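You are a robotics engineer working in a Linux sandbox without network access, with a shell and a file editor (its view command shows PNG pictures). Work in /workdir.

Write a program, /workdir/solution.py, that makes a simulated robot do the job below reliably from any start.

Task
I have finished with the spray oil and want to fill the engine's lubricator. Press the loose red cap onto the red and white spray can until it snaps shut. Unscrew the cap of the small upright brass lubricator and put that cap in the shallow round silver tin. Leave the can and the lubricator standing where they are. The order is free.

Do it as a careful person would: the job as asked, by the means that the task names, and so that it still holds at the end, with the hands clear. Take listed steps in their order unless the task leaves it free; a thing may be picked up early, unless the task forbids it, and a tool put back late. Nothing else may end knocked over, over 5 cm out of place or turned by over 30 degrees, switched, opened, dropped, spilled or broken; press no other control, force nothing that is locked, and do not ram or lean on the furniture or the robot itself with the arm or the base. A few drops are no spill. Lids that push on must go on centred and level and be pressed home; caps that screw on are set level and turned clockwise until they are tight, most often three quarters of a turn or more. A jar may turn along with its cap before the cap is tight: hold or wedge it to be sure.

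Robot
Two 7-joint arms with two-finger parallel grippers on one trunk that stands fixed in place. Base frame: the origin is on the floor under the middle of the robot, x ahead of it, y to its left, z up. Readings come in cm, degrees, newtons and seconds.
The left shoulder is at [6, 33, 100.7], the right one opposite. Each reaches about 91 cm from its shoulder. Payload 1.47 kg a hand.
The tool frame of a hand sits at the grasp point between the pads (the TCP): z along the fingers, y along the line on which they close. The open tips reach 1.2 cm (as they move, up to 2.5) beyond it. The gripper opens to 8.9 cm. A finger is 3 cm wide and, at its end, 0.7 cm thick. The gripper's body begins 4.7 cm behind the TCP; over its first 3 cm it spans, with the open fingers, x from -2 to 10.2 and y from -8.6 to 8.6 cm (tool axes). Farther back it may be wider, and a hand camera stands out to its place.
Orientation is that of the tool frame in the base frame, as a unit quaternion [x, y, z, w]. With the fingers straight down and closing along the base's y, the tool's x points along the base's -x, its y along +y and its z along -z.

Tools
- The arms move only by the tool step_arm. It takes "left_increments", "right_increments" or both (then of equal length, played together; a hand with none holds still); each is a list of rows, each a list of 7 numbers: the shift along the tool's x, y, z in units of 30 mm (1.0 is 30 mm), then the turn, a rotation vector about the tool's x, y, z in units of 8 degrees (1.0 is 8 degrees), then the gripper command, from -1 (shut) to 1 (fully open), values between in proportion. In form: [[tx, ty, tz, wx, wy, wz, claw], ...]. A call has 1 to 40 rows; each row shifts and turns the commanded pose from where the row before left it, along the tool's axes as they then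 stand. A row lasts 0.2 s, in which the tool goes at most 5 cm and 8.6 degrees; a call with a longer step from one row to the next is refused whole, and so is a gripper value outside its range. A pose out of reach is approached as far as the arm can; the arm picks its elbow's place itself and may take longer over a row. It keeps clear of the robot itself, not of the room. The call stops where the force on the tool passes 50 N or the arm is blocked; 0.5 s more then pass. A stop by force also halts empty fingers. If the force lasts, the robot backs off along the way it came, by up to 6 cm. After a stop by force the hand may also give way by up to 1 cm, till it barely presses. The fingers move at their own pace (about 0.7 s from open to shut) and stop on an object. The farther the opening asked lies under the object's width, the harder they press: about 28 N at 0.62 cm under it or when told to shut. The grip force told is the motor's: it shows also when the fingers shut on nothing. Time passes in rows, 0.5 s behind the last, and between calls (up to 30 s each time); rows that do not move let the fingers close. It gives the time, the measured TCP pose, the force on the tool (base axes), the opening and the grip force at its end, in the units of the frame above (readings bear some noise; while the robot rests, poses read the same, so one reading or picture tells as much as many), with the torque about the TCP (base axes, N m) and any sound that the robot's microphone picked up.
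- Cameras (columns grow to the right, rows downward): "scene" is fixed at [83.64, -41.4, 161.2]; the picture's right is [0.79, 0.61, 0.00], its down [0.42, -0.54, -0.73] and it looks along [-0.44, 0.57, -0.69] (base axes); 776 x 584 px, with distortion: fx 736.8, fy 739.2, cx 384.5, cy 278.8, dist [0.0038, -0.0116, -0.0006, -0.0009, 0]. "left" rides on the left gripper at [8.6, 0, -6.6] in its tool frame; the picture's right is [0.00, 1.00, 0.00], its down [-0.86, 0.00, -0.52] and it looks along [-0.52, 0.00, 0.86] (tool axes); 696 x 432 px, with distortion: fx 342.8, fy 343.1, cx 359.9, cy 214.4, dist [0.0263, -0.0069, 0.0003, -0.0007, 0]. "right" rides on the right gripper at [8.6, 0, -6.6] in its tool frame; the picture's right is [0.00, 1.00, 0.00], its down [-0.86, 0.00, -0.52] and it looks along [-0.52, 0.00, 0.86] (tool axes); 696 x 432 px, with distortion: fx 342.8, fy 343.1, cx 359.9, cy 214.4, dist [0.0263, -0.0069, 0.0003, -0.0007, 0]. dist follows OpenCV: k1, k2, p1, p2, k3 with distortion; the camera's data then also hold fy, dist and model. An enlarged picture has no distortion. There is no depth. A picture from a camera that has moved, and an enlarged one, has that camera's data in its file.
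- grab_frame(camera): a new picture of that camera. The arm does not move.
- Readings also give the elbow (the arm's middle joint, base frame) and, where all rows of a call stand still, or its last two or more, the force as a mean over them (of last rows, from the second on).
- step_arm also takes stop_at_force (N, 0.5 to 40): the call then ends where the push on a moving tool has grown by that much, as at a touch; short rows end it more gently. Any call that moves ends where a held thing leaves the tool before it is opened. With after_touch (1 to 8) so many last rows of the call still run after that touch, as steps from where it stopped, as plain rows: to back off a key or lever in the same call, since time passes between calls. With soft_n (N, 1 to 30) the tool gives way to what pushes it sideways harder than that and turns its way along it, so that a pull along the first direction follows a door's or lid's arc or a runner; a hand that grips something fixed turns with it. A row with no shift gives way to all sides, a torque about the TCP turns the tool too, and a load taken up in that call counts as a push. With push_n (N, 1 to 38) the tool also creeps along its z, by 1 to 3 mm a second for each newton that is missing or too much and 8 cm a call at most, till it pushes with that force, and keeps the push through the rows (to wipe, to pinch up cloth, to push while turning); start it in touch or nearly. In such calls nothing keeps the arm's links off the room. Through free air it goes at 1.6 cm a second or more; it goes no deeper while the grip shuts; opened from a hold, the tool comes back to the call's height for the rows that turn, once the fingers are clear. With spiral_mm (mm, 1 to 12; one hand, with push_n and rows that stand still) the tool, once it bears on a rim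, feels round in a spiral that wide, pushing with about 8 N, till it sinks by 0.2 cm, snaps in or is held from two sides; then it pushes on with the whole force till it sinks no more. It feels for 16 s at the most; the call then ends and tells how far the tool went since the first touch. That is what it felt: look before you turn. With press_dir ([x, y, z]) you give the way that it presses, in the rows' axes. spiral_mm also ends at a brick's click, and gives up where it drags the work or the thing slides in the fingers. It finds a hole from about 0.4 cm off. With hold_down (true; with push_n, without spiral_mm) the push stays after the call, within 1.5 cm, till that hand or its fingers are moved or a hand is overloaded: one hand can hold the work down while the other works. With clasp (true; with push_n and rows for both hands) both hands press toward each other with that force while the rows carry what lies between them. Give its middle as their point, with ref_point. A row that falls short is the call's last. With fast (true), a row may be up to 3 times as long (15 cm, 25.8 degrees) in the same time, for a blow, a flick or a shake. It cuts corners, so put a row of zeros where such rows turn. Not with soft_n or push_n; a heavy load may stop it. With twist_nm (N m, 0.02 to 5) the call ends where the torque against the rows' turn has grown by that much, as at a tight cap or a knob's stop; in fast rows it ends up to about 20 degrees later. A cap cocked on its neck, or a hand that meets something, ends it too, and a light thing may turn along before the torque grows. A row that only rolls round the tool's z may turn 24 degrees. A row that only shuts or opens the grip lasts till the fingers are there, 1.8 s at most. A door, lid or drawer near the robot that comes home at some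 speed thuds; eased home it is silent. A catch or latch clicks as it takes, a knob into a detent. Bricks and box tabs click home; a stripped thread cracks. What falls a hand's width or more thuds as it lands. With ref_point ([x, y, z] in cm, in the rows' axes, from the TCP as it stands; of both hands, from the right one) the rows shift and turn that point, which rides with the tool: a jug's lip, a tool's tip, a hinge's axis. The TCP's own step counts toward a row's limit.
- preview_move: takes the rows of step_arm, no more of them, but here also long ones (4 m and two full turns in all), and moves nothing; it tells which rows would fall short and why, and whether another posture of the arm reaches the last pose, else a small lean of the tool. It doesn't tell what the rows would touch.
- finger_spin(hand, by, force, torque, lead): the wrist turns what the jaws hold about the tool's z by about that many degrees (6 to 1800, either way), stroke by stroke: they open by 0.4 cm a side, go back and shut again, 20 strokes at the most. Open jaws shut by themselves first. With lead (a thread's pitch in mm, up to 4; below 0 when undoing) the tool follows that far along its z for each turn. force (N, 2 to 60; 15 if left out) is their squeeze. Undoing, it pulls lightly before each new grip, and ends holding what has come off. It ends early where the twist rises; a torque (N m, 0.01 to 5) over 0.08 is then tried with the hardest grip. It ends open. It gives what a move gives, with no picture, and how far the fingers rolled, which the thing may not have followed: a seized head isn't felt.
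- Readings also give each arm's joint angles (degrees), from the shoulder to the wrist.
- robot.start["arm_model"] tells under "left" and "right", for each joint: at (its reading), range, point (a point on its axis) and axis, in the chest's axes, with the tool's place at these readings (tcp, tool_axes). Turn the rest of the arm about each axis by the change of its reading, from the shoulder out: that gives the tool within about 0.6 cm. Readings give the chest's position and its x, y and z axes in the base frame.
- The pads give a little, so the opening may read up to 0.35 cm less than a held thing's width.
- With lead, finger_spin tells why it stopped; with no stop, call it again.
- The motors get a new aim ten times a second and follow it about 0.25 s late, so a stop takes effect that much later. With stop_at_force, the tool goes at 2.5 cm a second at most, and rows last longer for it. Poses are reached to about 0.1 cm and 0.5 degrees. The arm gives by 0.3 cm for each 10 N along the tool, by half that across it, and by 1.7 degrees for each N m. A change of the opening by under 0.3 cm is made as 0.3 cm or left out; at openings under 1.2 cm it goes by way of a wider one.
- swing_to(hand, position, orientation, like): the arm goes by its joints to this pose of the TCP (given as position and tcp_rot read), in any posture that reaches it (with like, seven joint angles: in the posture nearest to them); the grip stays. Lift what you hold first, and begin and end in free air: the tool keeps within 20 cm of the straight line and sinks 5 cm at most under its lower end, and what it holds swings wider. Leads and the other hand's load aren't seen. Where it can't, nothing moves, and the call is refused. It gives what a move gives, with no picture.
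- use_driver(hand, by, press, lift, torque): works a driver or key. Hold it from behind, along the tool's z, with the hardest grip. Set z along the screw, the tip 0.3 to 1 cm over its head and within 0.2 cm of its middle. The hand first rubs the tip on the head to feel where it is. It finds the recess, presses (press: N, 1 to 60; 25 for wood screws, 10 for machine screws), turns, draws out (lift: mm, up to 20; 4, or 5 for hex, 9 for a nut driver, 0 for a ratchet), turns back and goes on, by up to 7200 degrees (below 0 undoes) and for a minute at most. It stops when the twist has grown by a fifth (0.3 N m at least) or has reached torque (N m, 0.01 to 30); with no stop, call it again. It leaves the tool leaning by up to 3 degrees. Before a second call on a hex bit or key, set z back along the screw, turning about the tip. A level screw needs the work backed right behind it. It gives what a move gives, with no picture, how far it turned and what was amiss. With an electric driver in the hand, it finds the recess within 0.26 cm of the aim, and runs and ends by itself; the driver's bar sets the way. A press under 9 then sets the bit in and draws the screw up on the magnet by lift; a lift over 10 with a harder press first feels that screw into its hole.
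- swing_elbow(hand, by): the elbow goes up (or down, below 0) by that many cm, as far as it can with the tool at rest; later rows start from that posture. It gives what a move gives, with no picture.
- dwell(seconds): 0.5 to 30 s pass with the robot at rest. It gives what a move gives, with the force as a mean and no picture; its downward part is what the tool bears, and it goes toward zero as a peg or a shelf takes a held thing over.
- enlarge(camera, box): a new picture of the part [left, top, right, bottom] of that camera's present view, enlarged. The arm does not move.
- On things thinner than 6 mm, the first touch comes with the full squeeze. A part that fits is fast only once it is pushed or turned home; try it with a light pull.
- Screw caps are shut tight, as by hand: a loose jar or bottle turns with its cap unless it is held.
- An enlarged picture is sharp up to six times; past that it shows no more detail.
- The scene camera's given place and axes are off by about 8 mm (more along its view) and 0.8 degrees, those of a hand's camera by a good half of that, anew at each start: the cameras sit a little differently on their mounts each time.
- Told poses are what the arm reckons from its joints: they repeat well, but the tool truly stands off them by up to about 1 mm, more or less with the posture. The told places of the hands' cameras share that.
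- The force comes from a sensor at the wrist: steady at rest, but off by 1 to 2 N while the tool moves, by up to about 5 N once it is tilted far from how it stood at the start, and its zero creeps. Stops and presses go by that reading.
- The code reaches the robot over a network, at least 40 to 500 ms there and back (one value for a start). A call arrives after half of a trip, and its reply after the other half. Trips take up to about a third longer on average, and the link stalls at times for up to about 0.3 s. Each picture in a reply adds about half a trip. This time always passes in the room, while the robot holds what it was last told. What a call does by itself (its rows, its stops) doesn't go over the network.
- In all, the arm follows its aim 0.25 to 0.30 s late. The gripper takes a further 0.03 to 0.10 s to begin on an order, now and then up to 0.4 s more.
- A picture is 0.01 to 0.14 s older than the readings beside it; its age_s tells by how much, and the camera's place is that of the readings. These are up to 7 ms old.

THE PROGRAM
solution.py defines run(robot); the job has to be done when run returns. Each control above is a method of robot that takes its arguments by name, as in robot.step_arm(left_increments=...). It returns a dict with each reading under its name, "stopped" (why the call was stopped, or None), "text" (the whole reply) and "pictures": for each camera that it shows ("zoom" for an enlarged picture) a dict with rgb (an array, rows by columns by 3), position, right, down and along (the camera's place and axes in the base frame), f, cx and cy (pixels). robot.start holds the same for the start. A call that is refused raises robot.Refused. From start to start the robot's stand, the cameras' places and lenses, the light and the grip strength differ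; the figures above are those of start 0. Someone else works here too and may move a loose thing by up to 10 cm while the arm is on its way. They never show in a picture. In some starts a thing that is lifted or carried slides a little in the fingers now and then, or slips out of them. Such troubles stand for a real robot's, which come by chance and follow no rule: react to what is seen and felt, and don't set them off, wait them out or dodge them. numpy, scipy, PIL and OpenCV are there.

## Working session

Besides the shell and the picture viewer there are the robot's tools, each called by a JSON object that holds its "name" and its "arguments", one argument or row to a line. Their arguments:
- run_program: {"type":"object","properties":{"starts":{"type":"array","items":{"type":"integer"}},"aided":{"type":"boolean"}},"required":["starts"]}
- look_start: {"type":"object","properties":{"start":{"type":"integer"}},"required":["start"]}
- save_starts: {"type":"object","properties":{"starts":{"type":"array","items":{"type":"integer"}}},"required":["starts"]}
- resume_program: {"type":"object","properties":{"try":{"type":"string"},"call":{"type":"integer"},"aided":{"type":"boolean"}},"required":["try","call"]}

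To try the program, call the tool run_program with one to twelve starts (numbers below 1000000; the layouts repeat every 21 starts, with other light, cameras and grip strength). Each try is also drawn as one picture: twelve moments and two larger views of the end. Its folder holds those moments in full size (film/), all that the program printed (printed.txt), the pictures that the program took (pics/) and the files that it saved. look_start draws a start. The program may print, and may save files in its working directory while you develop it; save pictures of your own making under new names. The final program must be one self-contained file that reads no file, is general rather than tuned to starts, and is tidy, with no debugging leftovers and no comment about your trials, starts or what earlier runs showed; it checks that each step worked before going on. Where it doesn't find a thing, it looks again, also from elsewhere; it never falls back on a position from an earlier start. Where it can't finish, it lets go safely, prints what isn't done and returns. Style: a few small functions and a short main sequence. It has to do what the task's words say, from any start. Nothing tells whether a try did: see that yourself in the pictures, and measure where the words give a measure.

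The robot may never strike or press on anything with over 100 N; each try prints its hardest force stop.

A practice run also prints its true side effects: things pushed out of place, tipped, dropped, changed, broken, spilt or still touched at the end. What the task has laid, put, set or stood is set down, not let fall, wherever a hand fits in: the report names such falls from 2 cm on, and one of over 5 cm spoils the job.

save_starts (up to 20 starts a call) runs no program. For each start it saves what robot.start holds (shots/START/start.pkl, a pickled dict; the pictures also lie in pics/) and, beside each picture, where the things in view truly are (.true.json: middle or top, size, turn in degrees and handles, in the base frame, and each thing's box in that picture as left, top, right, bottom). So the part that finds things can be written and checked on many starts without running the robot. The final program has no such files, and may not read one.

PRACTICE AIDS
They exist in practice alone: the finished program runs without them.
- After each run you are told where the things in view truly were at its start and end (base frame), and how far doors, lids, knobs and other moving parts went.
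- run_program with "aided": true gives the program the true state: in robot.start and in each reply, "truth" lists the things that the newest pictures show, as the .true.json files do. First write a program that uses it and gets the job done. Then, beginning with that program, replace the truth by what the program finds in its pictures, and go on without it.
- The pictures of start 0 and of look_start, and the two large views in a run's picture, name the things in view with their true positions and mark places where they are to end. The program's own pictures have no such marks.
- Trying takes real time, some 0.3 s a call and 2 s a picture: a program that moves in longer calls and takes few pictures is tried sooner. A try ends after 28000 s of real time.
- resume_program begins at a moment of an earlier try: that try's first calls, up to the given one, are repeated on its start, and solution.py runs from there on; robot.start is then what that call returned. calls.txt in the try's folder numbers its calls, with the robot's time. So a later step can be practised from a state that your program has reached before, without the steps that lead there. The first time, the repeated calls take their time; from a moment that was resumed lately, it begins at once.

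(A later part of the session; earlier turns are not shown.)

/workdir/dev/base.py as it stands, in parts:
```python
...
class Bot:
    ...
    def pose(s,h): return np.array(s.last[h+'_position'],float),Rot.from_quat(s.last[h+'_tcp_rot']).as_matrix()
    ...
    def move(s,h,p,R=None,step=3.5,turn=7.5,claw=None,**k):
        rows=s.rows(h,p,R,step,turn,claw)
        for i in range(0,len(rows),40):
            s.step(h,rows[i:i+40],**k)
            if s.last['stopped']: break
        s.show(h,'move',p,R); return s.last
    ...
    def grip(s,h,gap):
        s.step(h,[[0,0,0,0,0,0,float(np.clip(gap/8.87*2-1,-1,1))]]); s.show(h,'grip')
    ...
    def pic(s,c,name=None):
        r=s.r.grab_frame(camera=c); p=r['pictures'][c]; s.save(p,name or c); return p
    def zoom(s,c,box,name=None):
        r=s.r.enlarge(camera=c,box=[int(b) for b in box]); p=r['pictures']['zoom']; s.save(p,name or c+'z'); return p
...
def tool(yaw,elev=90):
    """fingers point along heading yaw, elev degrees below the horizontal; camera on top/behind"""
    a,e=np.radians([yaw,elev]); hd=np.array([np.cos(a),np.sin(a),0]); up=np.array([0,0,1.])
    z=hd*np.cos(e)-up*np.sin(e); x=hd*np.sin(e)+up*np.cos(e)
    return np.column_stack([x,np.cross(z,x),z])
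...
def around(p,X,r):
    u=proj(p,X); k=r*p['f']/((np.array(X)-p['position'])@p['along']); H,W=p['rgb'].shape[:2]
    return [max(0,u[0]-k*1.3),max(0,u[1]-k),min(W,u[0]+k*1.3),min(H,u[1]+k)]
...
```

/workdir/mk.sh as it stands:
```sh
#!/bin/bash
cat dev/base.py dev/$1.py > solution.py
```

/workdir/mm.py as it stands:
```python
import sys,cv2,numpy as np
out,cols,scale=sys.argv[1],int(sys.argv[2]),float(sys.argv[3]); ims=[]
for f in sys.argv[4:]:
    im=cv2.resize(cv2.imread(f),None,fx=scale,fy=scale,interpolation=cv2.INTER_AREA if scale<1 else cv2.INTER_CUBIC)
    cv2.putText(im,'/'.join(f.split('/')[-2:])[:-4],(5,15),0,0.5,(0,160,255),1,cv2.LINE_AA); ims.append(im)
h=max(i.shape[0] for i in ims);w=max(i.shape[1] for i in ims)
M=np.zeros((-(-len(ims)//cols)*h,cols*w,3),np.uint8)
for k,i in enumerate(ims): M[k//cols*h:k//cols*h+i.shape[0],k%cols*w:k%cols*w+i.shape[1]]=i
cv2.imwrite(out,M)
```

{"name": "run_program", "arguments": {
  "starts": [1,2,3,4,5,6,7,8,9,10,11,12],
  "aided": true
}}

```text
start 1: the program ran to its end; ended at 51 s after 30 calls; force stops 0; side effects: none; picture: runs/011_start1/film.png
truly, at the start (base frame, cm): penetrating oil can middle [57.5, 0.0, 96.1], turned -90.0 degrees; brass lubricator middle [57.5, 19.4, 89.7], turned -90.0 degrees; lid middle [59.0, -12.0, 90.3], turned -90.0 degrees; lubricator cap middle [57.5, 20.0, 91.8], turned -90.0 degrees
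truly, at the end (base frame, cm): penetrating oil can middle [57.5, 0.0, 96.1], turned -90.0 degrees; brass lubricator middle [57.5, 19.4, 89.7], turned -90.0 degrees; lid middle [57.5, 0.0, 103.4], turned -86.0 degrees; lubricator cap middle [57.5, 20.0, 91.8], turned -90.0 degrees; nut tin middle [69.5, 26.0, 88.8], turned -90.0 degrees; connecting rod middle [71.5, 6.5, 89.0], turned -119.0 degrees; strap cap middle [76.0, 12.0, 89.7], turned -119.0 degrees; big end nut middle [73.5, 5.3, 90.0], turned -119.0 degrees; crankshaft middle [75.0, 8.5, 89.9], turned -119.0 degrees; big end cap middle [74.4, 4.9, 89.3], turned -119.0 degrees; eccentric rod middle [78.9, 10.4, 89.7], turned -119.0 degrees; second connecting rod middle [75.3, 36.1, 89.0], turned -76.0 degrees; second big end nut middle [73.9, 38.3, 88.9], turned -76.0 degrees; brass pump eccentric middle [71.0, -18.6, 89.0], turned 60.0 degrees; pump strap cap middle [71.0, -18.5, 88.4], turned -124.0 degrees; second big end cap middle [74.5, 39.3, 88.8], turned -76.0 degrees
gap 6.34 5.9
h1 [ 0.07  0.06 -1.33] 0 6.34 None None
h2 [ 0.01 -0.03 -1.3 ] 0 6.34 None None
h3 [-0.04  0.07 -1.34] 0 6.46 None None
h4 [-0.08  0.05  0.55] 0 6.46 None None
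MOVED he 36.6 {'name': 'second big end nut', 'centre': [73.9, 38.3, 88.9], 'size': [0.6, 0.6, 0.4], 'yaw': -76.0, 'tilt': 87, 'foot_top_z': [88.6, 89.2]} {'name': 'second big end nut', 'centre': [75.5, 38.7, 88.9], 'size': [0.6, 0.6, 0.4], 'yaw': -76.0, 'tilt': 87, 'foot_top_z': [88.6, 89.2]}
MOVED hh 47.3 {'name': 'second big end nut', 'centre': [75.5, 38.7, 88.9], 'size': [0.6, 0.6, 0.4], 'yaw': -76.0, 'tilt': 87, 'foot_top_z': [88.6, 89.2]} {'name': 'second big end nut', 'centre': [73.9, 38.3, 88.9], 'size': [0.6, 0.6, 0.4], 'yaw': -76.0, 'tilt': 87, 'foot_top_z': [88.6, 89.2]}
MOVED hh 47.3 {'name': 'second big end nut', 'centre': [73.9, 38.3, 88.9], 'size': [0.6, 0.6, 0.4], 'yaw': -76.0, 'tilt': 87, 'foot_top_z': [88.6, 89.2]} {'name': 'second big end nut', 'centre': [75.5, 38.7, 88.9], 'size': [0.6, 0.6, 0.4], 'yaw': -76.0, 'tilt': 87, 'foot_top_z': [88.6, 89.2]}

start 2: the program ran to its end; ended at 45 s after 30 calls; force stops 0; side effects: none; picture: runs/011_start2/film.png
truly, at the start (base frame, cm): penetrating oil can middle [62.5, -5.0, 96.1], turned -90.0 degrees; brass lubricator middle [62.5, 14.4, 89.7], turned -90.0 degrees; lubricator cap middle [62.5, 15.0, 91.8], turned -90.0 degrees
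truly, at the end (base frame, cm): penetrating oil can middle [62.5, -5.0, 96.1], turned -90.0 degrees; brass lubricator middle [62.5, 14.4, 89.7], turned -90.0 degrees; lubricator cap middle [62.5, 15.0, 91.8], turned -90.0 degrees; lid middle [62.5, -5.0, 103.4], turned -86.0 degrees; nut tin middle [74.5, 21.0, 88.8], turned -90.0 degrees; second big end nut middle [78.9, 33.3, 88.9], turned -76.0 degrees; second connecting rod middle [80.3, 31.1, 89.0], turned -76.0 degrees; strap cap middle [81.0, 7.0, 89.7], turned -119.0 degrees; connecting rod middle [76.5, 1.5, 89.0], turned -119.0 degrees; second big end cap middle [79.5, 34.3, 88.8], turned -76.0 degrees; second big end nut middle [80.5, 33.7, 88.9], turned -76.0 degrees; crankshaft middle [80.0, 3.5, 89.9], turned -119.0 degrees; big end nut middle [78.5, 0.3, 90.0], turned -119.0 degrees; red parts tray middle [82.0, 35.0, 90.5], turned -90.0 degrees; astern strap nut middle [81.0, 37.0, 88.9], turned -16.0 degrees; brass pump eccentric middle [76.0, -23.6, 89.0], turned 60.0 degrees
gap 6.33 5.5
h1 [ 0.03 -0.07 -1.3 ] 0 6.33 None None
h2 [-0.01  0.02 -1.15] 0 6.33 None None
h3 [ 0.02 -0.09 -1.11] 0 6.49 None None
h4 [-0.03 -0.06  0.5 ] 0 6.49 None None
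MOVED he 32.2 {'name': 'second big end nut', 'centre': [78.9, 33.3, 88.9], 'size': [0.6, 0.6, 0.4], 'yaw': -76.0, 'tilt': 87, 'foot_top_z': [88.6, 89.2]} {'name': 'second big end nut', 'centre': [80.5, 33.7, 88.9], 'size': [0.6, 0.6, 0.4], 'yaw': -76.0, 'tilt': 87, 'foot_top_z': [88.6, 89.2]}
MOVED hh 41.4 {'name': 'second big end nut', 'centre': [80.5, 33.7, 88.9], 'size': [0.6, 0.6, 0.4], 'yaw': -76.0, 'tilt': 87, 'foot_top_z': [88.6, 89.2]} {'name': 'second big end nut', 'centre': [78.9, 33.3, 88.9], 'size': [0.6, 0.6, 0.4], 'yaw': -76.0, 'tilt': 87, 'foot_top_z': [88.6, 89.2]}
MOVED hh 41.4 {'name': 'second big end nut', 'centre': [78.9, 33.3, 88.9], 'size': [0.6, 0.6, 0.4], 'yaw': -76.0, 'tilt': 87, 'foot_top_z': [88.6, 89.2]} {'name': 'second big end nut', 'centre': [80.5, 33.7, 88.9], 'size': [0.6, 0.6, 0.4], 'yaw': -76.0, 'tilt': 87, 'foot_top_z': [88.6, 89.2]}

start 3: the program ran to its end; ended at 43 s after 30 calls; force stops 0; side effects: none; picture: runs/011_start3/film.png
truly, at the start (base frame, cm): penetrating oil can middle [57.5, -5.0, 96.1], turned -90.0 degrees; brass lubricator middle [57.5, 14.4, 89.7], turned -90.0 degrees; lubricator cap middle [57.5, 15.0, 91.8], turned -90.0 degrees; lid middle [59.0, -17.0, 90.3], turned -90.0 degrees
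truly, at the end (base frame, cm): penetrating oil can middle [57.6, -5.0, 96.1], turned -87.0 degrees; brass lubricator middle [57.5, 14.4, 89.7], turned -90.0 degrees; lubricator cap middle [57.5, 15.0, 91.8], turned -90.0 degrees; lid middle [57.6, -5.0, 103.3], turned -87.0 degrees; nut tin middle [69.5, 21.0, 88.8], turned -90.0 degrees; second big end nut middle [73.9, 33.3, 88.9], turned -76.0 degrees; second connecting rod middle [75.3, 31.1, 89.0], turned -76.0 degrees; strap cap middle [76.0, 7.0, 89.7], turned -119.0 degrees; connecting rod middle [71.5, 1.5, 89.0], turned -119.0 degrees; second big end cap middle [74.5, 34.3, 88.8], turned -76.0 degrees; second big end nut middle [75.5, 33.7, 88.9], turned -76.0 degrees; crankshaft middle [75.0, 3.5, 89.9], turned -119.0 degrees; red parts tray middle [77.0, 35.0, 90.5], turned -90.0 degrees; astern strap nut middle [76.0, 37.0, 88.9], turned -16.0 degrees; eccentric rod middle [78.9, 5.4, 89.7], turned -119.0 degrees; brass pump eccentric middle [71.0, -23.6, 89.0], turned 60.0 degrees
gap 6.28 6.9
h1 [ 0.07 -0.14 -1.17] 0 6.28 None None
h2 [ 0.1  -0.03 -1.16] 0 6.28 None None
h3 [ 0.   -0.04 -1.14] 0 6.48 None None
h4 [-0.06 -0.01  0.35] 0 6.48 None snap
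MOVED he 30.8 {'name': 'second big end nut', 'centre': [73.9, 33.3, 88.9], 'size': [0.6, 0.6, 0.4], 'yaw': -76.0, 'tilt': 87, 'foot_top_z': [88.6, 89.2]} {'name': 'second big end nut', 'centre': [75.5, 33.7, 88.9], 'size': [0.6, 0.6, 0.4], 'yaw': -76.0, 'tilt': 87, 'foot_top_z': [88.6, 89.2]}
MOVED hh 39.7 {'name': 'second big end nut', 'centre': [75.5, 33.7, 88.9], 'size': [0.6, 0.6, 0.4], 'yaw': -76.0, 'tilt': 87, 'foot_top_z': [88.6, 89.2]} {'name': 'second big end nut', 'centre': [73.9, 33.3, 88.9], 'size': [0.6, 0.6, 0.4], 'yaw': -76.0, 'tilt': 87, 'foot_top_z': [88.6, 89.2]}
MOVED hh 39.7 {'name': 'second big end nut', 'centre': [73.9, 33.3, 88.9], 'size': [0.6, 0.6, 0.4], 'yaw': -76.0, 'tilt': 87, 'foot_top_z': [88.6, 89.2]} {'name': 'second big end nut', 'centre': [75.5, 33.7, 88.9], 'size': [0.6, 0.6, 0.4], 'yaw': -76.0, 'tilt': 87, 'foot_top_z': [88.6, 89.2]}

start 4: the program ran to its end; ended at 40 s after 30 calls; force stops 0; side effects: none; picture: runs/011_start4/film.png
truly, at the start (base frame, cm): penetrating oil can middle [57.5, 0.0, 96.1], turned -90.0 degrees; brass lubricator middle [57.5, 19.4, 89.7], turned -90.0 degrees; lid middle [59.0, -12.0, 90.3], turned -90.0 degrees; lubricator cap middle [57.5, 20.0, 91.8], turned -90.0 degrees
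truly, at the end (base frame, cm): penetrating oil can middle [57.6, 0.0, 96.1], turned -89.0 degrees; brass lubricator middle [57.5, 19.4, 89.7], turned -90.0 degrees; lid middle [57.6, 0.0, 103.3], turned -88.0 degrees; lubricator cap middle [57.5, 20.0, 91.8], turned -90.0 degrees; nut tin middle [69.5, 26.0, 88.8], turned -90.0 degrees; connecting rod middle [71.5, 6.5, 89.0], turned -119.0 degrees; strap cap middle [76.0, 12.0, 89.7], turned -119.0 degrees; big end nut middle [73.5, 5.3, 90.0], turned -119.0 degrees; crankshaft middle [75.0, 8.5, 89.9], turned -119.0 degrees; big end cap middle [74.4, 4.9, 89.3], turned -119.0 degrees; eccentric rod middle [78.9, 10.4, 89.7], turned -119.0 degrees; second connecting rod middle [75.3, 36.1, 89.0], turned -76.0 degrees; second big end nut middle [73.9, 38.3, 88.9], turned -76.0 degrees; brass pump eccentric middle [71.0, -18.6, 89.0], turned 60.0 degrees; pump strap cap middle [71.0, -18.5, 88.4], turned -124.0 degrees; second big end cap middle [74.5, 39.3, 88.8], turned -76.0 degrees
MOVED c 6.0 {'name': 'pump strap nut', 'centre': [70.3, -16.9, 88.4], 'size': [0.5, 0.5, 0.4], 'yaw': -123.0, 'tilt': 90, 'foot_top_z': [88.1, 88.6]} {'name': 'pump strap nut', 'centre': [72.8, -18.2, 88.4], 'size': [0.5, 0.5, 0.4], 'yaw': -123.0, 'tilt': 90, 'foot_top_z': [88.1, 88.6]}
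gap 6.26 5.6
h1 [ 0.01  0.12 -1.17] 0 6.26 None None
h2 [-0.01  0.06 -1.23] 0 6.26 None None
h3 [-0.05  0.11 -1.21] 0 6.47 None None
h4 [0.01 0.06 0.25] 0 6.47 None snap
MOVED he 28.3 {'name': 'second big end nut', 'centre': [73.9, 38.3, 88.9], 'size': [0.6, 0.6, 0.4], 'yaw': -76.0, 'tilt': 87, 'foot_top_z': [88.6, 89.2]} {'name': 'second big end nut', 'centre': [75.5, 38.7, 88.9], 'size': [0.6, 0.6, 0.4], 'yaw': -76.0, 'tilt': 87, 'foot_top_z': [88.6, 89.2]}
MOVED hh 36.8 {'name': 'second big end nut', 'centre': [75.5, 38.7, 88.9], 'size': [0.6, 0.6, 0.4], 'yaw': -76.0, 'tilt': 87, 'foot_top_z': [88.6, 89.2]} {'name': 'second big end nut', 'centre': [73.9, 38.3, 88.9], 'size': [0.6, 0.6, 0.4], 'yaw': -76.0, 'tilt': 87, 'foot_top_z': [88.6, 89.2]}
MOVED hh 36.8 {'name': 'second big end nut', 'centre': [73.9, 38.3, 88.9], 'size': [0.6, 0.6, 0.4], 'yaw': -76.0, 'tilt': 87, 'foot_top_z': [88.6, 89.2]} {'name': 'second big end nut', 'centre': [75.5, 38.7, 88.9], 'size': [0.6, 0.6, 0.4], 'yaw': -76.0, 'tilt': 87, 'foot_top_z': [88.6, 89.2]}

start 5: the program ran to its end; ended at 43 s after 30 calls; force stops 0; side effects: none; picture: runs/011_start5/film.png
truly, at the start (base frame, cm): penetrating oil can middle [62.5, -5.0, 96.1], turned -90.0 degrees; brass lubricator middle [62.5, 14.4, 89.7], turned -90.0 degrees; lubricator cap middle [62.5, 15.0, 91.8], turned -90.0 degrees
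truly, at the end (base frame, cm): penetrating oil can middle [62.5, -5.0, 96.1], turned -90.0 degrees; brass lubricator middle [62.5, 14.4, 89.7], turned -90.0 degrees; lubricator cap middle [62.5, 15.0, 91.8], turned -90.0 degrees; lid middle [62.5, -5.0, 103.4], turned -86.0 degrees; nut tin middle [74.5, 21.0, 88.8], turned -90.0 degrees; second big end nut middle [78.9, 33.3, 88.9], turned -76.0 degrees; second connecting rod middle [80.3, 31.1, 89.0], turned -76.0 degrees; strap cap middle [81.0, 7.0, 89.7], turned -119.0 degrees; connecting rod middle [76.5, 1.5, 89.0], turned -119.0 degrees; second big end cap middle [79.5, 34.3, 88.8], turned -76.0 degrees; second big end nut middle [80.5, 33.7, 88.9], turned -76.0 degrees; crankshaft middle [80.0, 3.5, 89.9], turned -119.0 degrees; red parts tray middle [82.0, 35.0, 90.5], turned -90.0 degrees; astern strap nut middle [81.0, 37.0, 88.9], turned -16.0 degrees; brass pump eccentric middle [76.0, -23.6, 89.0], turned 60.0 degrees; pump strap cap middle [76.0, -23.5, 88.4], turned -124.0 degrees
MOVED c 7.4 {'name': 'pump strap nut', 'centre': [75.3, -21.9, 88.4], 'size': [0.5, 0.5, 0.4], 'yaw': -123.0, 'tilt': 90, 'foot_top_z': [88.1, 88.6]} {'name': 'pump strap nut', 'centre': [77.8, -23.2, 88.4], 'size': [0.5, 0.5, 0.4], 'yaw': -123.0, 'tilt': 90, 'foot_top_z': [88.1, 88.6]}
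gap 6.33 5.1
h1 [ 0.01 -0.02 -1.19] 0 6.33 None None
h2 [-0.05  0.04 -1.28] 0 6.33 None None
h3 [-0.06 -0.01 -1.18] 0 6.51 None None
h4 [-0.01  0.01  0.54] 0 6.47 None None
MOVED he 31.8 {'name': 'second big end nut', 'centre': [78.9, 33.3, 88.9], 'size': [0.6, 0.6, 0.4], 'yaw': -76.0, 'tilt': 87, 'foot_top_z': [88.6, 89.2]} {'name': 'second big end nut', 'centre': [80.5, 33.7, 88.9], 'size': [0.6, 0.6, 0.4], 'yaw': -76.0, 'tilt': 87, 'foot_top_z': [88.6, 89.2]}
MOVED hh 40.1 {'name': 'second big end nut', 'centre': [80.5, 33.7, 88.9], 'size': [0.6, 0.6, 0.4], 'yaw': -76.0, 'tilt': 87, 'foot_top_z': [88.6, 89.2]} {'name': 'second big end nut', 'centre': [78.9, 33.3, 88.9], 'size': [0.6, 0.6, 0.4], 'yaw': -76.0, 'tilt': 87, 'foot_top_z': [88.6, 89.2]}
MOVED hh 40.1 {'name': 'second big end nut', 'centre': [78.9, 33.3, 88.9], 'size': [0.6, 0.6, 0.4], 'yaw': -76.0, 'tilt': 87, 'foot_top_z': [88.6, 89.2]} {'name': 'second big end nut', 'centre': [80.5, 33.7, 88.9], 'size': [0.6, 0.6, 0.4], 'yaw': -76.0, 'tilt': 87, 'foot_top_z': [88.6, 89.2]}

start 6: the program ran to its end; ended at 45 s after 30 calls; force stops 0; side effects: none; picture: runs/011_start6/film.png
truly, at the start (base frame, cm): penetrating oil can middle [57.5, -5.0, 96.1], turned -90.0 degrees; brass lubricator middle [57.5, 14.4, 89.7], turned -90.0 degrees; lid middle [59.0, -17.0, 90.3], turned -90.0 degrees; lubricator cap middle [57.5, 15.0, 91.8], turned -90.0 degrees
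truly, at the end (base frame, cm): penetrating oil can middle [57.5, -5.0, 96.1], turned -90.0 degrees; brass lubricator middle [57.5, 14.4, 89.7], turned -90.0 degrees; lubricator cap middle [57.5, 15.0, 91.8], turned -90.0 degrees; nut tin middle [69.5, 21.0, 88.8], turned -90.0 degrees; lid middle [58.6, -13.0, 90.3], turned -86.0 degrees; second big end nut middle [73.9, 33.3, 88.9], turned -76.0 degrees; second connecting rod middle [75.3, 31.1, 89.0], turned -76.0 degrees; strap cap middle [76.0, 7.0, 89.7], turned -119.0 degrees; second big end cap middle [74.5, 34.3, 88.8], turned -76.0 degrees; connecting rod middle [71.5, 1.5, 89.0], turned -119.0 degrees; second big end nut middle [75.5, 33.7, 88.9], turned -76.0 degrees; crankshaft middle [75.0, 3.5, 89.9], turned -119.0 degrees; big end nut middle [73.5, 0.3, 90.0], turned -119.0 degrees; red parts tray middle [77.0, 35.0, 90.5], turned -90.0 degrees; astern strap nut middle [76.0, 37.0, 88.9], turned -16.0 degrees; eccentric rod middle [78.9, 5.4, 89.7], turned -119.0 degrees
gap 6.32 5.4
h1 [ 0.06  0.03 -1.27] 0 6.28 None None
h2 [  0.88  -6.58 -18.77] 0 6.09 stopped in row 4 (right hand): the held thing left the tool; the commanded pose is now the measured one thud
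h3 [  1.07  -8.02 -15.62] 0 6.09 None None
h4 [  1.05  -7.93 -12.63] 0 6.24 None None
MOVED hh 41.4 {'name': 'second big end nut', 'centre': [73.9, 33.3, 88.9], 'size': [0.6, 0.6, 0.4], 'yaw': -76.0, 'tilt': 87, 'foot_top_z': [88.6, 89.2]} {'name': 'second big end nut', 'centre': [75.5, 33.7, 88.9], 'size': [0.6, 0.6, 0.4], 'yaw': -76.0, 'tilt': 87, 'foot_top_z': [88.6, 89.2]}

start 7: the program ran to its end; ended at 37 s after 30 calls; force stops 0; side effects: none; picture: runs/011_start7/film.png
truly, at the start (base frame, cm): penetrating oil can middle [57.5, 0.0, 96.1], turned -90.0 degrees; brass lubricator middle [57.5, 19.4, 89.7], turned -90.0 degrees; lubricator cap middle [57.5, 20.0, 91.8], turned -90.0 degrees; lid middle [59.0, -12.0, 90.3], turned -90.0 degrees
truly, at the end (base frame, cm): penetrating oil can middle [57.6, 0.0, 96.1], turned -88.0 degrees; brass lubricator middle [57.5, 19.4, 89.7], turned -90.0 degrees; lid middle [57.5, 0.1, 103.4], turned -87.0 degrees; lubricator cap middle [57.5, 20.0, 91.8], turned -90.0 degrees; nut tin middle [69.5, 26.0, 88.8], turned -90.0 degrees; connecting rod middle [71.5, 6.5, 89.0], turned -119.0 degrees; strap cap middle [76.0, 12.0, 89.7], turned -119.0 degrees; strap nut middle [76.9, 11.3, 91.1], turned -119.0 degrees; big end nut middle [73.5, 5.3, 90.0], turned -119.0 degrees; crankshaft middle [75.0, 8.5, 89.9], turned -119.0 degrees; big end cap middle [74.4, 4.9, 89.3], turned -119.0 degrees; eccentric rod middle [78.9, 10.4, 89.7], turned -119.0 degrees; second connecting rod middle [75.3, 36.1, 89.0], turned -76.0 degrees; second big end nut middle [73.9, 38.3, 88.9], turned -76.0 degrees; brass pump eccentric middle [71.0, -18.6, 89.0], turned 60.0 degrees; pump strap cap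 middle [71.0, -18.5, 88.4], turned -124.0 degrees
: 'pump strap nut', 'centre': [70.3, -16.9, 88.4], 'size': [0.5, 0.5, 0.4], 'yaw': -123.0, 'tilt': 90, 'foot_top_z': [88.1, 88.6]} {'name': 'pump strap nut', 'centre': [72.8, -18.2, 88.4], 'size': [0.5, 0.5, 0.4], 'yaw': -123.0, 'tilt': 90, 'foot_top_z': [88.1, 88.6]}
gap 6.27 5.6
h1 [-0.07  0.06 -1.26] 1 6.27 None None
h2 [ 0.03  0.02 -1.31] 0 6.27 None None
h3 [-0.07  0.02 -1.28] 0 6.48 None None
h4 [ 0.03 -0.02  0.43] 0 6.48 None snap
MOVED he 26.9 {'name': 'second big end nut', 'centre': [73.9, 38.3, 88.9], 'size': [0.6, 0.6, 0.4], 'yaw': -76.0, 'tilt': 87, 'foot_top_z': [88.6, 89.2]} {'name': 'second big end nut', 'centre': [75.5, 38.7, 88.9], 'size': [0.6, 0.6, 0.4], 'yaw': -76.0, 'tilt': 87, 'foot_top_z': [88.6, 89.2]}
MOVED hf 28.3 {'name': 'second big end nut', 'centre': [75.5, 38.7, 88.9], 'size': [0.6, 0.6, 0.4], 'yaw': -76.0, 'tilt': 87, 'foot_top_z': [88.6, 89.2]} {'name': 'second big end nut', 'centre': [73.9, 38.3, 88.9], 'size': [0.6, 0.6, 0.4], 'yaw': -76.0, 'tilt': 87, 'foot_top_z': [88.6, 89.2]}
MOVED hf 28.3 {'name': 'second big end nut', 'centre': [73.9, 38.3, 88.9], 'size': [0.6, 0.6, 0.4], 'yaw': -76.0, 'tilt': 87, 'foot_top_z': [88.6, 89.2]} {'name': 'second big end nut', 'centre': [75.5, 38.7, 88.9], 'size': [0.6, 0.6, 0.4], 'yaw': -76.0, 'tilt': 87, 'foot_top_z': [88.6, 89.2]}
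MOVED hg 31.3 {'name': 'second big end nut', 'centre': [75.5, 38.7, 88.9], 'size': [0.6, 0.6, 0.4], 'yaw': -76.0, 'tilt': 87, 'foot_top_z': [88.6, 89.2]} {'name': 'second big end nut', 'centre': [73.9, 38.3, 88.9], 'size': [0.6, 0.6, 0.4], 'yaw': -76.0, 'tilt': 87, 'foot_top_z': [88.6, 89.2]}
MOVED hg 31.3 {'name': 'second big end nut', 'centre': [73.9, 38.3, 88.9], 'size': [0.6, 0.6, 0.4], 'yaw': -76.0, 'tilt': 87, 'foot_top_z': [88.6, 89.2]} {'name': 'second big end nut', 'centre': [75.5, 38.7, 88.9], 'size': [0.6, 0.6, 0.4], 'yaw': -76.0, 'tilt': 87, 'foot_top_z': [88.6, 89.2]}
MOVED hh 34.3 {'name': 'second big end nut', 'centre': [75.5, 38.7, 88.9], 'size': [0.6, 0.6, 0.4], 'yaw': -76.0, 'tilt': 87, 'foot_top_z': [88.6, 89.2]} {'name': 'second big end nut', 'centre': [73.9, 38.3, 88.9], 'size': [0.6, 0.6, 0.4], 'yaw': -76.0, 'tilt': 87, 'foot_top_z': [88.6, 89.2]}
MOVED hh 34.3 {'name': 'second big end nut', 'centre': [73.9, 38.3, 88.9], 'size': [0.6, 0.6, 0.4], 'yaw': -76.0, 'tilt': 87, 'foot_top_z': [88.6, 89.2]} {'name': 'second big end nut', 'centre': [75.5, 38.7, 88.9], 'size': [0.6, 0.6, 0.4], 'yaw': -76.0, 'tilt': 87, 'foot_top_z': [88.6, 89.2]}

start 8: the program ran to its end; ended at 41 s after 30 calls; force stops 0; side effects: none; picture: runs/011_start8/film.png
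truly, at the start (base frame, cm): penetrating oil can middle [62.5, -5.0, 96.1], turned -90.0 degrees; brass lubricator middle [62.5, 14.4, 89.7], turned -90.0 degrees; lid middle [64.0, -17.0, 90.3], turned -90.0 degrees; lubricator cap middle [62.5, 15.0, 91.8], turned -90.0 degrees
truly, at the end (base frame, cm): penetrating oil can middle [62.5, -5.0, 96.1], turned -90.0 degrees; brass lubricator middle [62.5, 14.4, 89.7], turned -90.0 degrees; lubricator cap middle [62.5, 15.0, 91.8], turned -90.0 degrees; lid middle [62.5, -5.0, 103.4], turned -86.0 degrees; nut tin middle [74.5, 21.0, 88.8], turned -90.0 degrees; second big end nut middle [78.9, 33.3, 88.9], turned -76.0 degrees; second connecting rod middle [80.3, 31.1, 89.0], turned -76.0 degrees; strap cap middle [81.0, 7.0, 89.7], turned -119.0 degrees; connecting rod middle [76.5, 1.5, 89.0], turned -119.0 degrees; second big end cap middle [79.5, 34.3, 88.8], turned -76.0 degrees; second big end nut middle [80.5, 33.7, 88.9], turned -76.0 degrees; crankshaft middle [80.0, 3.5, 89.9], turned -119.0 degrees; red parts tray middle [82.0, 35.0, 90.5], turned -90.0 degrees; astern strap nut middle [81.0, 37.0, 88.9], turned -16.0 degrees; brass pump eccentric middle [76.0, -23.6, 89.0], turned 60.0 degrees; pump strap cap middle [76.0, -23.5, 88.4], turned -124.0 degrees
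MOVED c 6.6 {'name': 'pump strap nut', 'centre': [75.3, -21.9, 88.4], 'size': [0.5, 0.5, 0.4], 'yaw': -123.0, 'tilt': 90, 'foot_top_z': [88.1, 88.6]} {'name': 'pump strap nut', 'centre': [77.8, -23.2, 88.4], 'size': [0.5, 0.5, 0.4], 'yaw': -123.0, 'tilt': 90, 'foot_top_z': [88.1, 88.6]}
gap 6.31 6.0
h1 [-0.03  0.09 -1.18] 1 6.31 None None
h2 [-0.04  0.12 -1.35] 0 6.31 None None
h3 [ 0.07  0.02 -1.34] 0 6.48 None None
h4 [-0.12  0.11  0.49] 0 6.48 None None
MOVED hh 37.6 {'name': 'second big end nut', 'centre': [78.9, 33.3, 88.9], 'size': [0.6, 0.6, 0.4], 'yaw': -76.0, 'tilt': 87, 'foot_top_z': [88.6, 89.2]} {'name': 'second big end nut', 'centre': [80.5, 33.7, 88.9], 'size': [0.6, 0.6, 0.4], 'yaw': -76.0, 'tilt': 87, 'foot_top_z': [88.6, 89.2]}

start 9: the program ran to its end; ended at 40 s after 30 calls; force stops 0; side effects: none; picture: runs/011_start9/film.png
truly, at the start (base frame, cm): penetrating oil can middle [57.5, -5.0, 96.1], turned -90.0 degrees; brass lubricator middle [57.5, 14.4, 89.7], turned -90.0 degrees; lubricator cap middle [57.5, 15.0, 91.8], turned -90.0 degrees; lid middle [59.0, -17.0, 90.3], turned -90.0 degrees
truly, at the end (base frame, cm): penetrating oil can middle [57.4, -5.0, 96.1], turned -90.0 degrees; brass lubricator middle [57.5, 14.4, 89.7], turned -90.0 degrees; lubricator cap middle [57.5, 15.0, 91.8], turned -90.0 degrees; lid middle [57.4, -5.0, 103.4], turned -87.0 degrees; nut tin middle [69.5, 21.0, 88.8], turned -90.0 degrees; second big end nut middle [73.9, 33.3, 88.9], turned -76.0 degrees; second connecting rod middle [75.3, 31.1, 89.0], turned -76.0 degrees; strap cap middle [76.0, 7.0, 89.7], turned -119.0 degrees; second big end cap middle [74.5, 34.3, 88.8], turned -76.0 degrees; connecting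 rod middle [71.5, 1.5, 89.0], turned -119.0 degrees; second big end nut middle [75.5, 33.7, 88.9], turned -76.0 degrees; crankshaft middle [75.0, 3.5, 89.9], turned -119.0 degrees; big end nut middle [73.5, 0.3, 90.0], turned -119.0 degrees; red parts tray middle [77.0, 35.0, 90.5], turned -90.0 degrees; astern strap nut middle [76.0, 37.0, 88.9], turned -16.0 degrees; eccentric rod middle [78.9, 5.4, 89.7], turned -119.0 degrees
gap 6.31 4.8
h1 [-0.05 -0.07 -1.1 ] 0 6.31 None None
h2 [-0.1   0.07 -1.29] 0 6.27 None None
h3 [-0.05  0.01 -1.14] 0 6.45 None None
h4 [-0.14 -0.02  0.46] 0 6.49 None None
MOVED he 28.6 {'name': 'second big end nut', 'centre': [73.9, 33.3, 88.9], 'size': [0.6, 0.6, 0.4], 'yaw': -76.0, 'tilt': 87, 'foot_top_z': [88.6, 89.2]} {'name': 'second big end nut', 'centre': [75.5, 33.7, 88.9], 'size': [0.6, 0.6, 0.4], 'yaw': -76.0, 'tilt': 87, 'foot_top_z': [88.6, 89.2]}
MOVED hh 37.4 {'name': 'second big end nut', 'centre': [75.5, 33.7, 88.9], 'size': [0.6, 0.6, 0.4], 'yaw': -76.0, 'tilt': 87, 'foot_top_z': [88.6, 89.2]} {'name': 'second big end nut', 'centre': [73.9, 33.3, 88.9], 'size': [0.6, 0.6, 0.4], 'yaw': -76.0, 'tilt': 87, 'foot_top_z': [88.6, 89.2]}
MOVED hh 37.4 {'name': 'second big end nut', 'centre': [73.9, 33.3, 88.9], 'size': [0.6, 0.6, 0.4], 'yaw': -76.0, 'tilt': 87, 'foot_top_z': [88.6, 89.2]} {'name': 'second big end nut', 'centre': [75.5, 33.7, 88.9], 'size': [0.6, 0.6, 0.4], 'yaw': -76.0, 'tilt': 87, 'foot_top_z': [88.6, 89.2]}

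start 10: the program ran to its end; ended at 38 s after 30 calls; force stops 0; side effects: none; picture: runs/011_start10/film.png
truly, at the start (base frame, cm): penetrating oil can middle [57.5, 0.0, 96.1], turned -90.0 degrees; brass lubricator middle [57.5, 19.4, 89.7], turned -90.0 degrees; lid middle [59.0, -12.0, 90.3], turned -90.0 degrees; lubricator cap middle [57.5, 20.0, 91.8], turned -90.0 degrees
truly, at the end (base frame, cm): penetrating oil can middle [57.5, 0.0, 96.1], turned -90.0 degrees; brass lubricator middle [57.5, 19.4, 89.7], turned -90.0 degrees; lid middle [57.5, 0.0, 103.4], turned -86.0 degrees; lubricator cap middle [57.5, 20.0, 91.8], turned -90.0 degrees; nut tin middle [69.5, 26.0, 88.8], turned -90.0 degrees; connecting rod middle [71.5, 6.5, 89.0], turned -119.0 degrees; strap cap middle [76.0, 12.0, 89.7], turned -119.0 degrees; big end nut middle [73.5, 5.3, 90.0], turned -119.0 degrees; crankshaft middle [75.0, 8.5, 89.9], turned -119.0 degrees; big end cap middle [74.4, 4.9, 89.3], turned -119.0 degrees; eccentric rod middle [78.9, 10.4, 89.7], turned -119.0 degrees; second connecting rod middle [75.3, 36.1, 89.0], turned -76.0 degrees; second big end nut middle [73.9, 38.3, 88.9], turned -76.0 degrees; brass pump eccentric middle [71.0, -18.6, 89.0], turned 60.0 degrees; pump strap cap middle [71.0, -18.5, 88.4], turned -124.0 degrees; second big end cap middle [74.5, 39.3, 88.8], turned -76.0 degrees
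gap 6.32 5.3
h1 [ 0.05 -0.01 -1.22] 0 6.32 None None
h2 [ 0.05 -0.05 -1.29] 1 6.32 None None
h3 [-0.02  0.01 -1.27] 0 6.52 None None
h4 [-0.04  0.04  0.48] 0 6.48 None None
MOVED he 27.4 {'name': 'second big end nut', 'centre': [73.9, 38.3, 88.9], 'size': [0.6, 0.6, 0.4], 'yaw': -76.0, 'tilt': 87, 'foot_top_z': [88.6, 89.2]} {'name': 'second big end nut', 'centre': [75.5, 38.7, 88.9], 'size': [0.6, 0.6, 0.4], 'yaw': -76.0, 'tilt': 87, 'foot_top_z': [88.6, 89.2]}
MOVED hh 35.1 {'name': 'second big end nut', 'centre': [75.5, 38.7, 88.9], 'size': [0.6, 0.6, 0.4], 'yaw': -76.0, 'tilt': 87, 'foot_top_z': [88.6, 89.2]} {'name': 'second big end nut', 'centre': [73.9, 38.3, 88.9], 'size': [0.6, 0.6, 0.4], 'yaw': -76.0, 'tilt': 87, 'foot_top_z': [88.6, 89.2]}
MOVED hh 35.1 {'name': 'second big end nut', 'centre': [73.9, 38.3, 88.9], 'size': [0.6, 0.6, 0.4], 'yaw': -76.0, 'tilt': 87, 'foot_top_z': [88.6, 89.2]} {'name': 'second big end nut', 'centre': [75.5, 38.7, 88.9], 'size': [0.6, 0.6, 0.4], 'yaw': -76.0, 'tilt': 87, 'foot_top_z': [88.6, 89.2]}

start 11: the program ran to its end; ended at 41 s after 30 calls; force stops 0; side effects: none; picture: runs/011_start11/film.png
truly, at the start (base frame, cm): penetrating oil can middle [62.5, -5.0, 96.1], turned -90.0 degrees; brass lubricator middle [62.5, 14.4, 89.7], turned -90.0 degrees; lubricator cap middle [62.5, 15.0, 91.8], turned -90.0 degrees; lid middle [64.0, -17.0, 90.3], turned -90.0 degrees
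truly, at the end (base frame, cm): penetrating oil can middle [62.6, -5.1, 96.1], turned -90.0 degrees; brass lubricator middle [62.5, 14.4, 89.7], turned -90.0 degrees; lubricator cap middle [62.5, 15.0, 91.8], turned -90.0 degrees; lid middle [62.5, -5.1, 103.4], turned -86.0 degrees; nut tin middle [74.5, 21.0, 88.8], turned -90.0 degrees; second big end nut middle [78.9, 33.3, 88.9], turned -76.0 degrees; second connecting rod middle [80.3, 31.1, 89.0], turned -76.0 degrees; strap cap middle [81.0, 7.0, 89.7], turned -119.0 degrees; connecting rod middle [76.5, 1.5, 89.0], turned -119.0 degrees; second big end cap middle [79.5, 34.3, 88.8], turned -76.0 degrees; second big end nut middle [80.5, 33.7, 88.9], turned -76.0 degrees; crankshaft middle [80.0, 3.5, 89.9], turned -119.0 degrees; big end nut middle [78.5, 0.3, 90.0], turned -119.0 degrees; red parts tray middle [82.0, 35.0, 90.5], turned -90.0 degrees; astern strap nut middle [81.0, 37.0, 88.9], turned -16.0 degrees; brass pump eccentric middle [76.0, -23.6, 89.0], turned 60.0 degrees
MOVED c 5.4 {'name': 'pump strap nut', 'centre': [75.3, -21.9, 88.4], 'size': [0.5, 0.5, 0.4], 'yaw': -123.0, 'tilt': 90, 'foot_top_z': [88.1, 88.6]} {'name': 'pump strap nut', 'centre': [77.8, -23.2, 88.4], 'size': [0.5, 0.5, 0.4], 'yaw': -123.0, 'tilt': 90, 'foot_top_z': [88.1, 88.6]}
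gap 6.31 6.0
h1 [-0.04 -0.05 -1.31] 0 6.27 None None
h2 [ 0.04 -0.12 -1.38] 0 6.27 None None
h3 [ 0.01 -0.02 -1.25] 0 6.5 None None
h4 [-0.08  0.    0.5 ] 0 6.5 None None
MOVED he 28.5 {'name': 'second big end nut', 'centre': [78.9, 33.3, 88.9], 'size': [0.6, 0.6, 0.4], 'yaw': -76.0, 'tilt': 87, 'foot_top_z': [88.6, 89.2]} {'name': 'second big end nut', 'centre': [80.5, 33.7, 88.9], 'size': [0.6, 0.6, 0.4], 'yaw': -76.0, 'tilt': 87, 'foot_top_z': [88.6, 89.2]}
MOVED hh 37.6 {'name': 'second big end nut', 'centre': [80.5, 33.7, 88.9], 'size': [0.6, 0.6, 0.4], 'yaw': -76.0, 'tilt': 87, 'foot_top_z': [88.6, 89.2]} {'name': 'second big end nut', 'centre': [78.9, 33.3, 88.9], 'size': [0.6, 0.6, 0.4], 'yaw': -76.0, 'tilt': 87, 'foot_top_z': [88.6, 89.2]}
MOVED hh 37.6 {'name': 'second big end nut', 'centre': [78.9, 33.3, 88.9], 'size': [0.6, 0.6, 0.4], 'yaw': -76.0, 'tilt': 87, 'foot_top_z': [88.6, 89.2]} {'name': 'second big end nut', 'centre': [80.5, 33.7, 88.9], 'size': [0.6, 0.6, 0.4], 'yaw': -76.0, 'tilt': 87, 'foot_top_z': [88.6, 89.2]}

start 12: the program ran to its end; ended at 48 s after 30 calls; force stops 0; side effects: none; picture: runs/011_start12/film.png
truly, at the start (base frame, cm): penetrating oil can middle [57.5, 0.0, 96.1], turned -90.0 degrees; brass lubricator middle [57.5, 19.4, 89.7], turned -90.0 degrees; lubricator cap middle [57.5, 20.0, 91.8], turned -90.0 degrees
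truly, at the end (base frame, cm): penetrating oil can middle [57.6, 0.0, 96.1], turned -89.0 degrees; brass lubricator middle [57.5, 19.4, 89.7], turned -90.0 degrees; lid middle [57.6, 0.0, 103.3], turned -86.0 degrees; lubricator cap middle [57.5, 20.0, 91.8], turned -90.0 degrees; nut tin middle [69.5, 26.0, 88.8], turned -90.0 degrees; connecting rod middle [71.5, 6.5, 89.0], turned -119.0 degrees; strap cap middle [76.0, 12.0, 89.7], turned -119.0 degrees; big end nut middle [73.5, 5.3, 90.0], turned -119.0 degrees; crankshaft middle [75.0, 8.5, 89.9], turned -119.0 degrees; big end cap middle [74.4, 4.9, 89.3], turned -119.0 degrees; eccentric rod middle [78.9, 10.4, 89.7], turned -119.0 degrees; second connecting rod middle [75.3, 36.1, 89.0], turned -76.0 degrees; second big end nut middle [73.9, 38.3, 88.9], turned -76.0 degrees; brass pump eccentric middle [71.0, -18.6, 89.0], turned 60.0 degrees; pump strap cap middle [71.0, -18.5, 88.4], turned -124.0 degrees; second big end cap middle [74.5, 39.3, 88.8], turned -76.0 degrees
MOVED c 8.0 {'name': 'pump strap nut', 'centre': [70.3, -16.9, 88.4], 'size': [0.5, 0.5, 0.4], 'yaw': -123.0, 'tilt': 90, 'foot_top_z': [88.1, 88.6]} {'name': 'pump strap nut', 'centre': [72.8, -18.2, 88.4], 'size': [0.5, 0.5, 0.4], 'yaw': -123.0, 'tilt': 90, 'foot_top_z': [88.1, 88.6]}
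gap 6.24 2.6
h1 [ 0.03 -0.02 -1.13] 0 6.28 None None
h2 [ 0.02  0.   -1.23] 0 6.28 None None
h3 [ 0.    0.02 -1.13] 0 6.52 None None
h4 [-0.07  0.05  0.29] 0 6.48 None snap
MOVED he 33.9 {'name': 'second big end nut', 'centre': [73.9, 38.3, 88.9], 'size': [0.6, 0.6, 0.4], 'yaw': -76.0, 'tilt': 87, 'foot_top_z': [88.6, 89.2]} {'name': 'second big end nut', 'centre': [75.5, 38.7, 88.9], 'size': [0.6, 0.6, 0.4], 'yaw': -76.0, 'tilt': 87, 'foot_top_z': [88.6, 89.2]}
MOVED hh 43.8 {'name': 'second big end nut', 'centre': [75.5, 38.7, 88.9], 'size': [0.6, 0.6, 0.4], 'yaw': -76.0, 'tilt': 87, 'foot_top_z': [88.6, 89.2]} {'name': 'second big end nut', 'centre': [73.9, 38.3, 88.9], 'size': [0.6, 0.6, 0.4], 'yaw': -76.0, 'tilt': 87, 'foot_top_z': [88.6, 89.2]}
MOVED hh 43.8 {'name': 'second big end nut', 'centre': [73.9, 38.3, 88.9], 'size': [0.6, 0.6, 0.4], 'yaw': -76.0, 'tilt': 87, 'foot_top_z': [88.6, 89.2]} {'name': 'second big end nut', 'centre': [75.5, 38.7, 88.9], 'size': [0.6, 0.6, 0.4], 'yaw': -76.0, 'tilt': 87, 'foot_top_z': [88.6, 89.2]}
```

```bash
cd /workdir; cat > dev/e8.py <<'E'
def run(robot):
    b=Bot(robot); b.show=lambda *a:None
    h='left'; R=tool(270)
    b.move(h,[57.5,15,105],R,claw=-0.2)
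    b.move(h,[57.5,15,100],tool(360))
    b.move(h,[57.5,15,97],tool(450,120))
    p=b.pic(h); b.zoom(h,around(p,[57.5,15,90.2],3))
    b.move(h,[57.5,15,96],tool(500,125))
    p=b.pic(h); b.zoom(h,around(p,[57.5,15,90.2],3))
    b.move(h,[66,23,98],tool(500,115),claw=1)
    p=b.pic(h); b.zoom(h,around(p,[69.5,21,88.8],3.5))
    b.move(h,[60,21,100],tool(400,90))
    p=b.pic(h); b.zoom(h,around(p,[69.5,21,88.8],3.5))
    for t in robot.grab_frame(camera=h)['truth']:
        if 'tin' in t['name'] or 'tray' in t['name']: print(t)
    b.move(h,[57.5,15,100],tool(330),claw=-0.2)
    b.move(h,[57.5,15,100],R)
    out=[]
    for z in (4.15,4.0,3.8,3.5,3.35,3.2,3.05,2.9,2.6,1.0):
        b.move(h,[57.5,15,88+2.5+z],R); b.move(h,[57.5,15,88+2.5+z],R); b.grip(h,0); out.append((round(b.pose(h)[0][2]-90.5,2),b.last[h+'_finger_gap'])); b.grip(h,3.4)
    print([(float(a),c) for a,c in out])
    b.move(h,[57.5,15,100],R,claw=0.4); R=tool(360); b.move(h,[57.5,14.45,100],R); out=[]
    for z in (3.0,2.8,2.6,2.4,2.2,2.0):
        b.move(h,[57.5,14.45,88+2.45+z],R); b.move(h,[57.5,14.45,88+2.45+z],R); b.grip(h,3.0); out.append((round(b.pose(h)[0][2]-90.45,2),b.last[h+'_finger_gap'],b.last[h+'_finger_force'])); b.grip(h,5)
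    print([(float(a),c,d) for a,c,d in out])
    b.move(h,[57.5,15,105],R)
E
./mk.sh e8
```

```text
(no output)
```

{"name": "run_program", "arguments": {
  "starts": [0],
  "aided": true
}}

```text
start 0: the program ran to its end; ended at 90 s after 84 calls; force stops 0; side effects: none; picture: runs/012_start0/film.png
truly, at the start (base frame, cm): penetrating oil can middle [57.5, -5.0, 96.1], turned -90.0 degrees; brass lubricator middle [57.5, 14.4, 89.7], turned -90.0 degrees; lid middle [59.0, -17.0, 90.3], turned -90.0 degrees; lubricator cap middle [57.5, 15.0, 91.8], turned -90.0 degrees
truly, at the end (base frame, cm): penetrating oil can middle [57.5, -5.0, 96.1], turned -90.0 degrees; brass lubricator middle [57.5, 14.5, 89.7], turned -89.0 degrees; lubricator cap middle [57.5, 15.1, 91.8], turned -89.0 degrees; nut tin middle [69.5, 21.0, 88.8], turned -90.0 degrees; strap cap middle [76.0, 7.0, 89.7], turned -119.0 degrees; connecting rod middle [71.5, 1.5, 89.0], turned -119.0 degrees; crankshaft middle [75.0, 3.5, 89.9], turned -119.0 degrees; big end nut middle [73.5, 0.3, 90.0], turned -119.0 degrees; eccentric rod middle [78.9, 5.4, 89.7], turned -119.0 degrees; big end cap middle [74.4, -0.1, 89.3], turned -119.0 degrees; second connecting rod middle [75.3, 31.1, 89.0], turned -76.0 degrees; second big end cap middle [74.5, 34.3, 88.8], turned -76.0 degrees; odd bearing cap middle [82.0, 4.9, 88.5], turned -122.0 degrees; bare eccentric middle [80.5, 29.0, 89.0], turned -40.0 degrees; red parts tray middle [77.0, 35.0, 90.5], turned -90.0 degrees; astern eccentric rod middle [78.5, 36.7, 89.2], turned -16.0 degrees
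{'name': 'penetrating oil can', 'centre': [57.5, -5.0, 96.1], 'size': [6.6, 6.6, 16.2], 'yaw': -90.0, 'tilt': 0, 'foot_top_z': [88.0, 104.1]}
{'name': 'nut tin', 'centre': [69.5, 21.0, 88.8], 'size': [6.1, 6.1, 1.6], 'yaw': -90.0, 'tilt': 0, 'foot_top_z': [88.0, 89.6]}
{'name': 'second connecting rod', 'centre': [75.3, 31.1, 89.0], 'size': [1.4, 2.4, 6.3], 'yaw': -76.0, 'tilt': 87, 'foot_top_z': [88.1, 89.9]}
{'name': 'red parts tray', 'centre': [77.0, 35.0, 90.5], 'size': [19.0, 12.5, 5.0], 'yaw': -90.0, 'tilt': 0, 'foot_top_z': [88.0, 93.0]}
{'name': 'connecting rod', 'centre': [71.5, 1.5, 89.0], 'size': [1.4, 2.4, 6.3], 'yaw': -119.0, 'tilt': 94, 'foot_top_z': [87.5, 90.5]}
[(4.25, 0.0), (4.25, 0.0), (3.81, 2.01), (3.5, 2.01), (3.4, 2.01), (3.41, 2.01), (3.02, 2.21), (2.84, 2.21), (2.64, 2.21), (1.01, 2.18)]
[(2.89, 3.03, 0.1), (2.77, 3.23, 17.3), (2.67, 3.26, 18.4), (2.48, 3.26, 18.4), (2.22, 3.26, 18.3), (2.01, 3.26, 19.0)]
```

```bash
cd /workdir; python3 mm.py m.png 2 1.2 runs/012_start0/v0[2468]*.png
```

```text
(no output)
```

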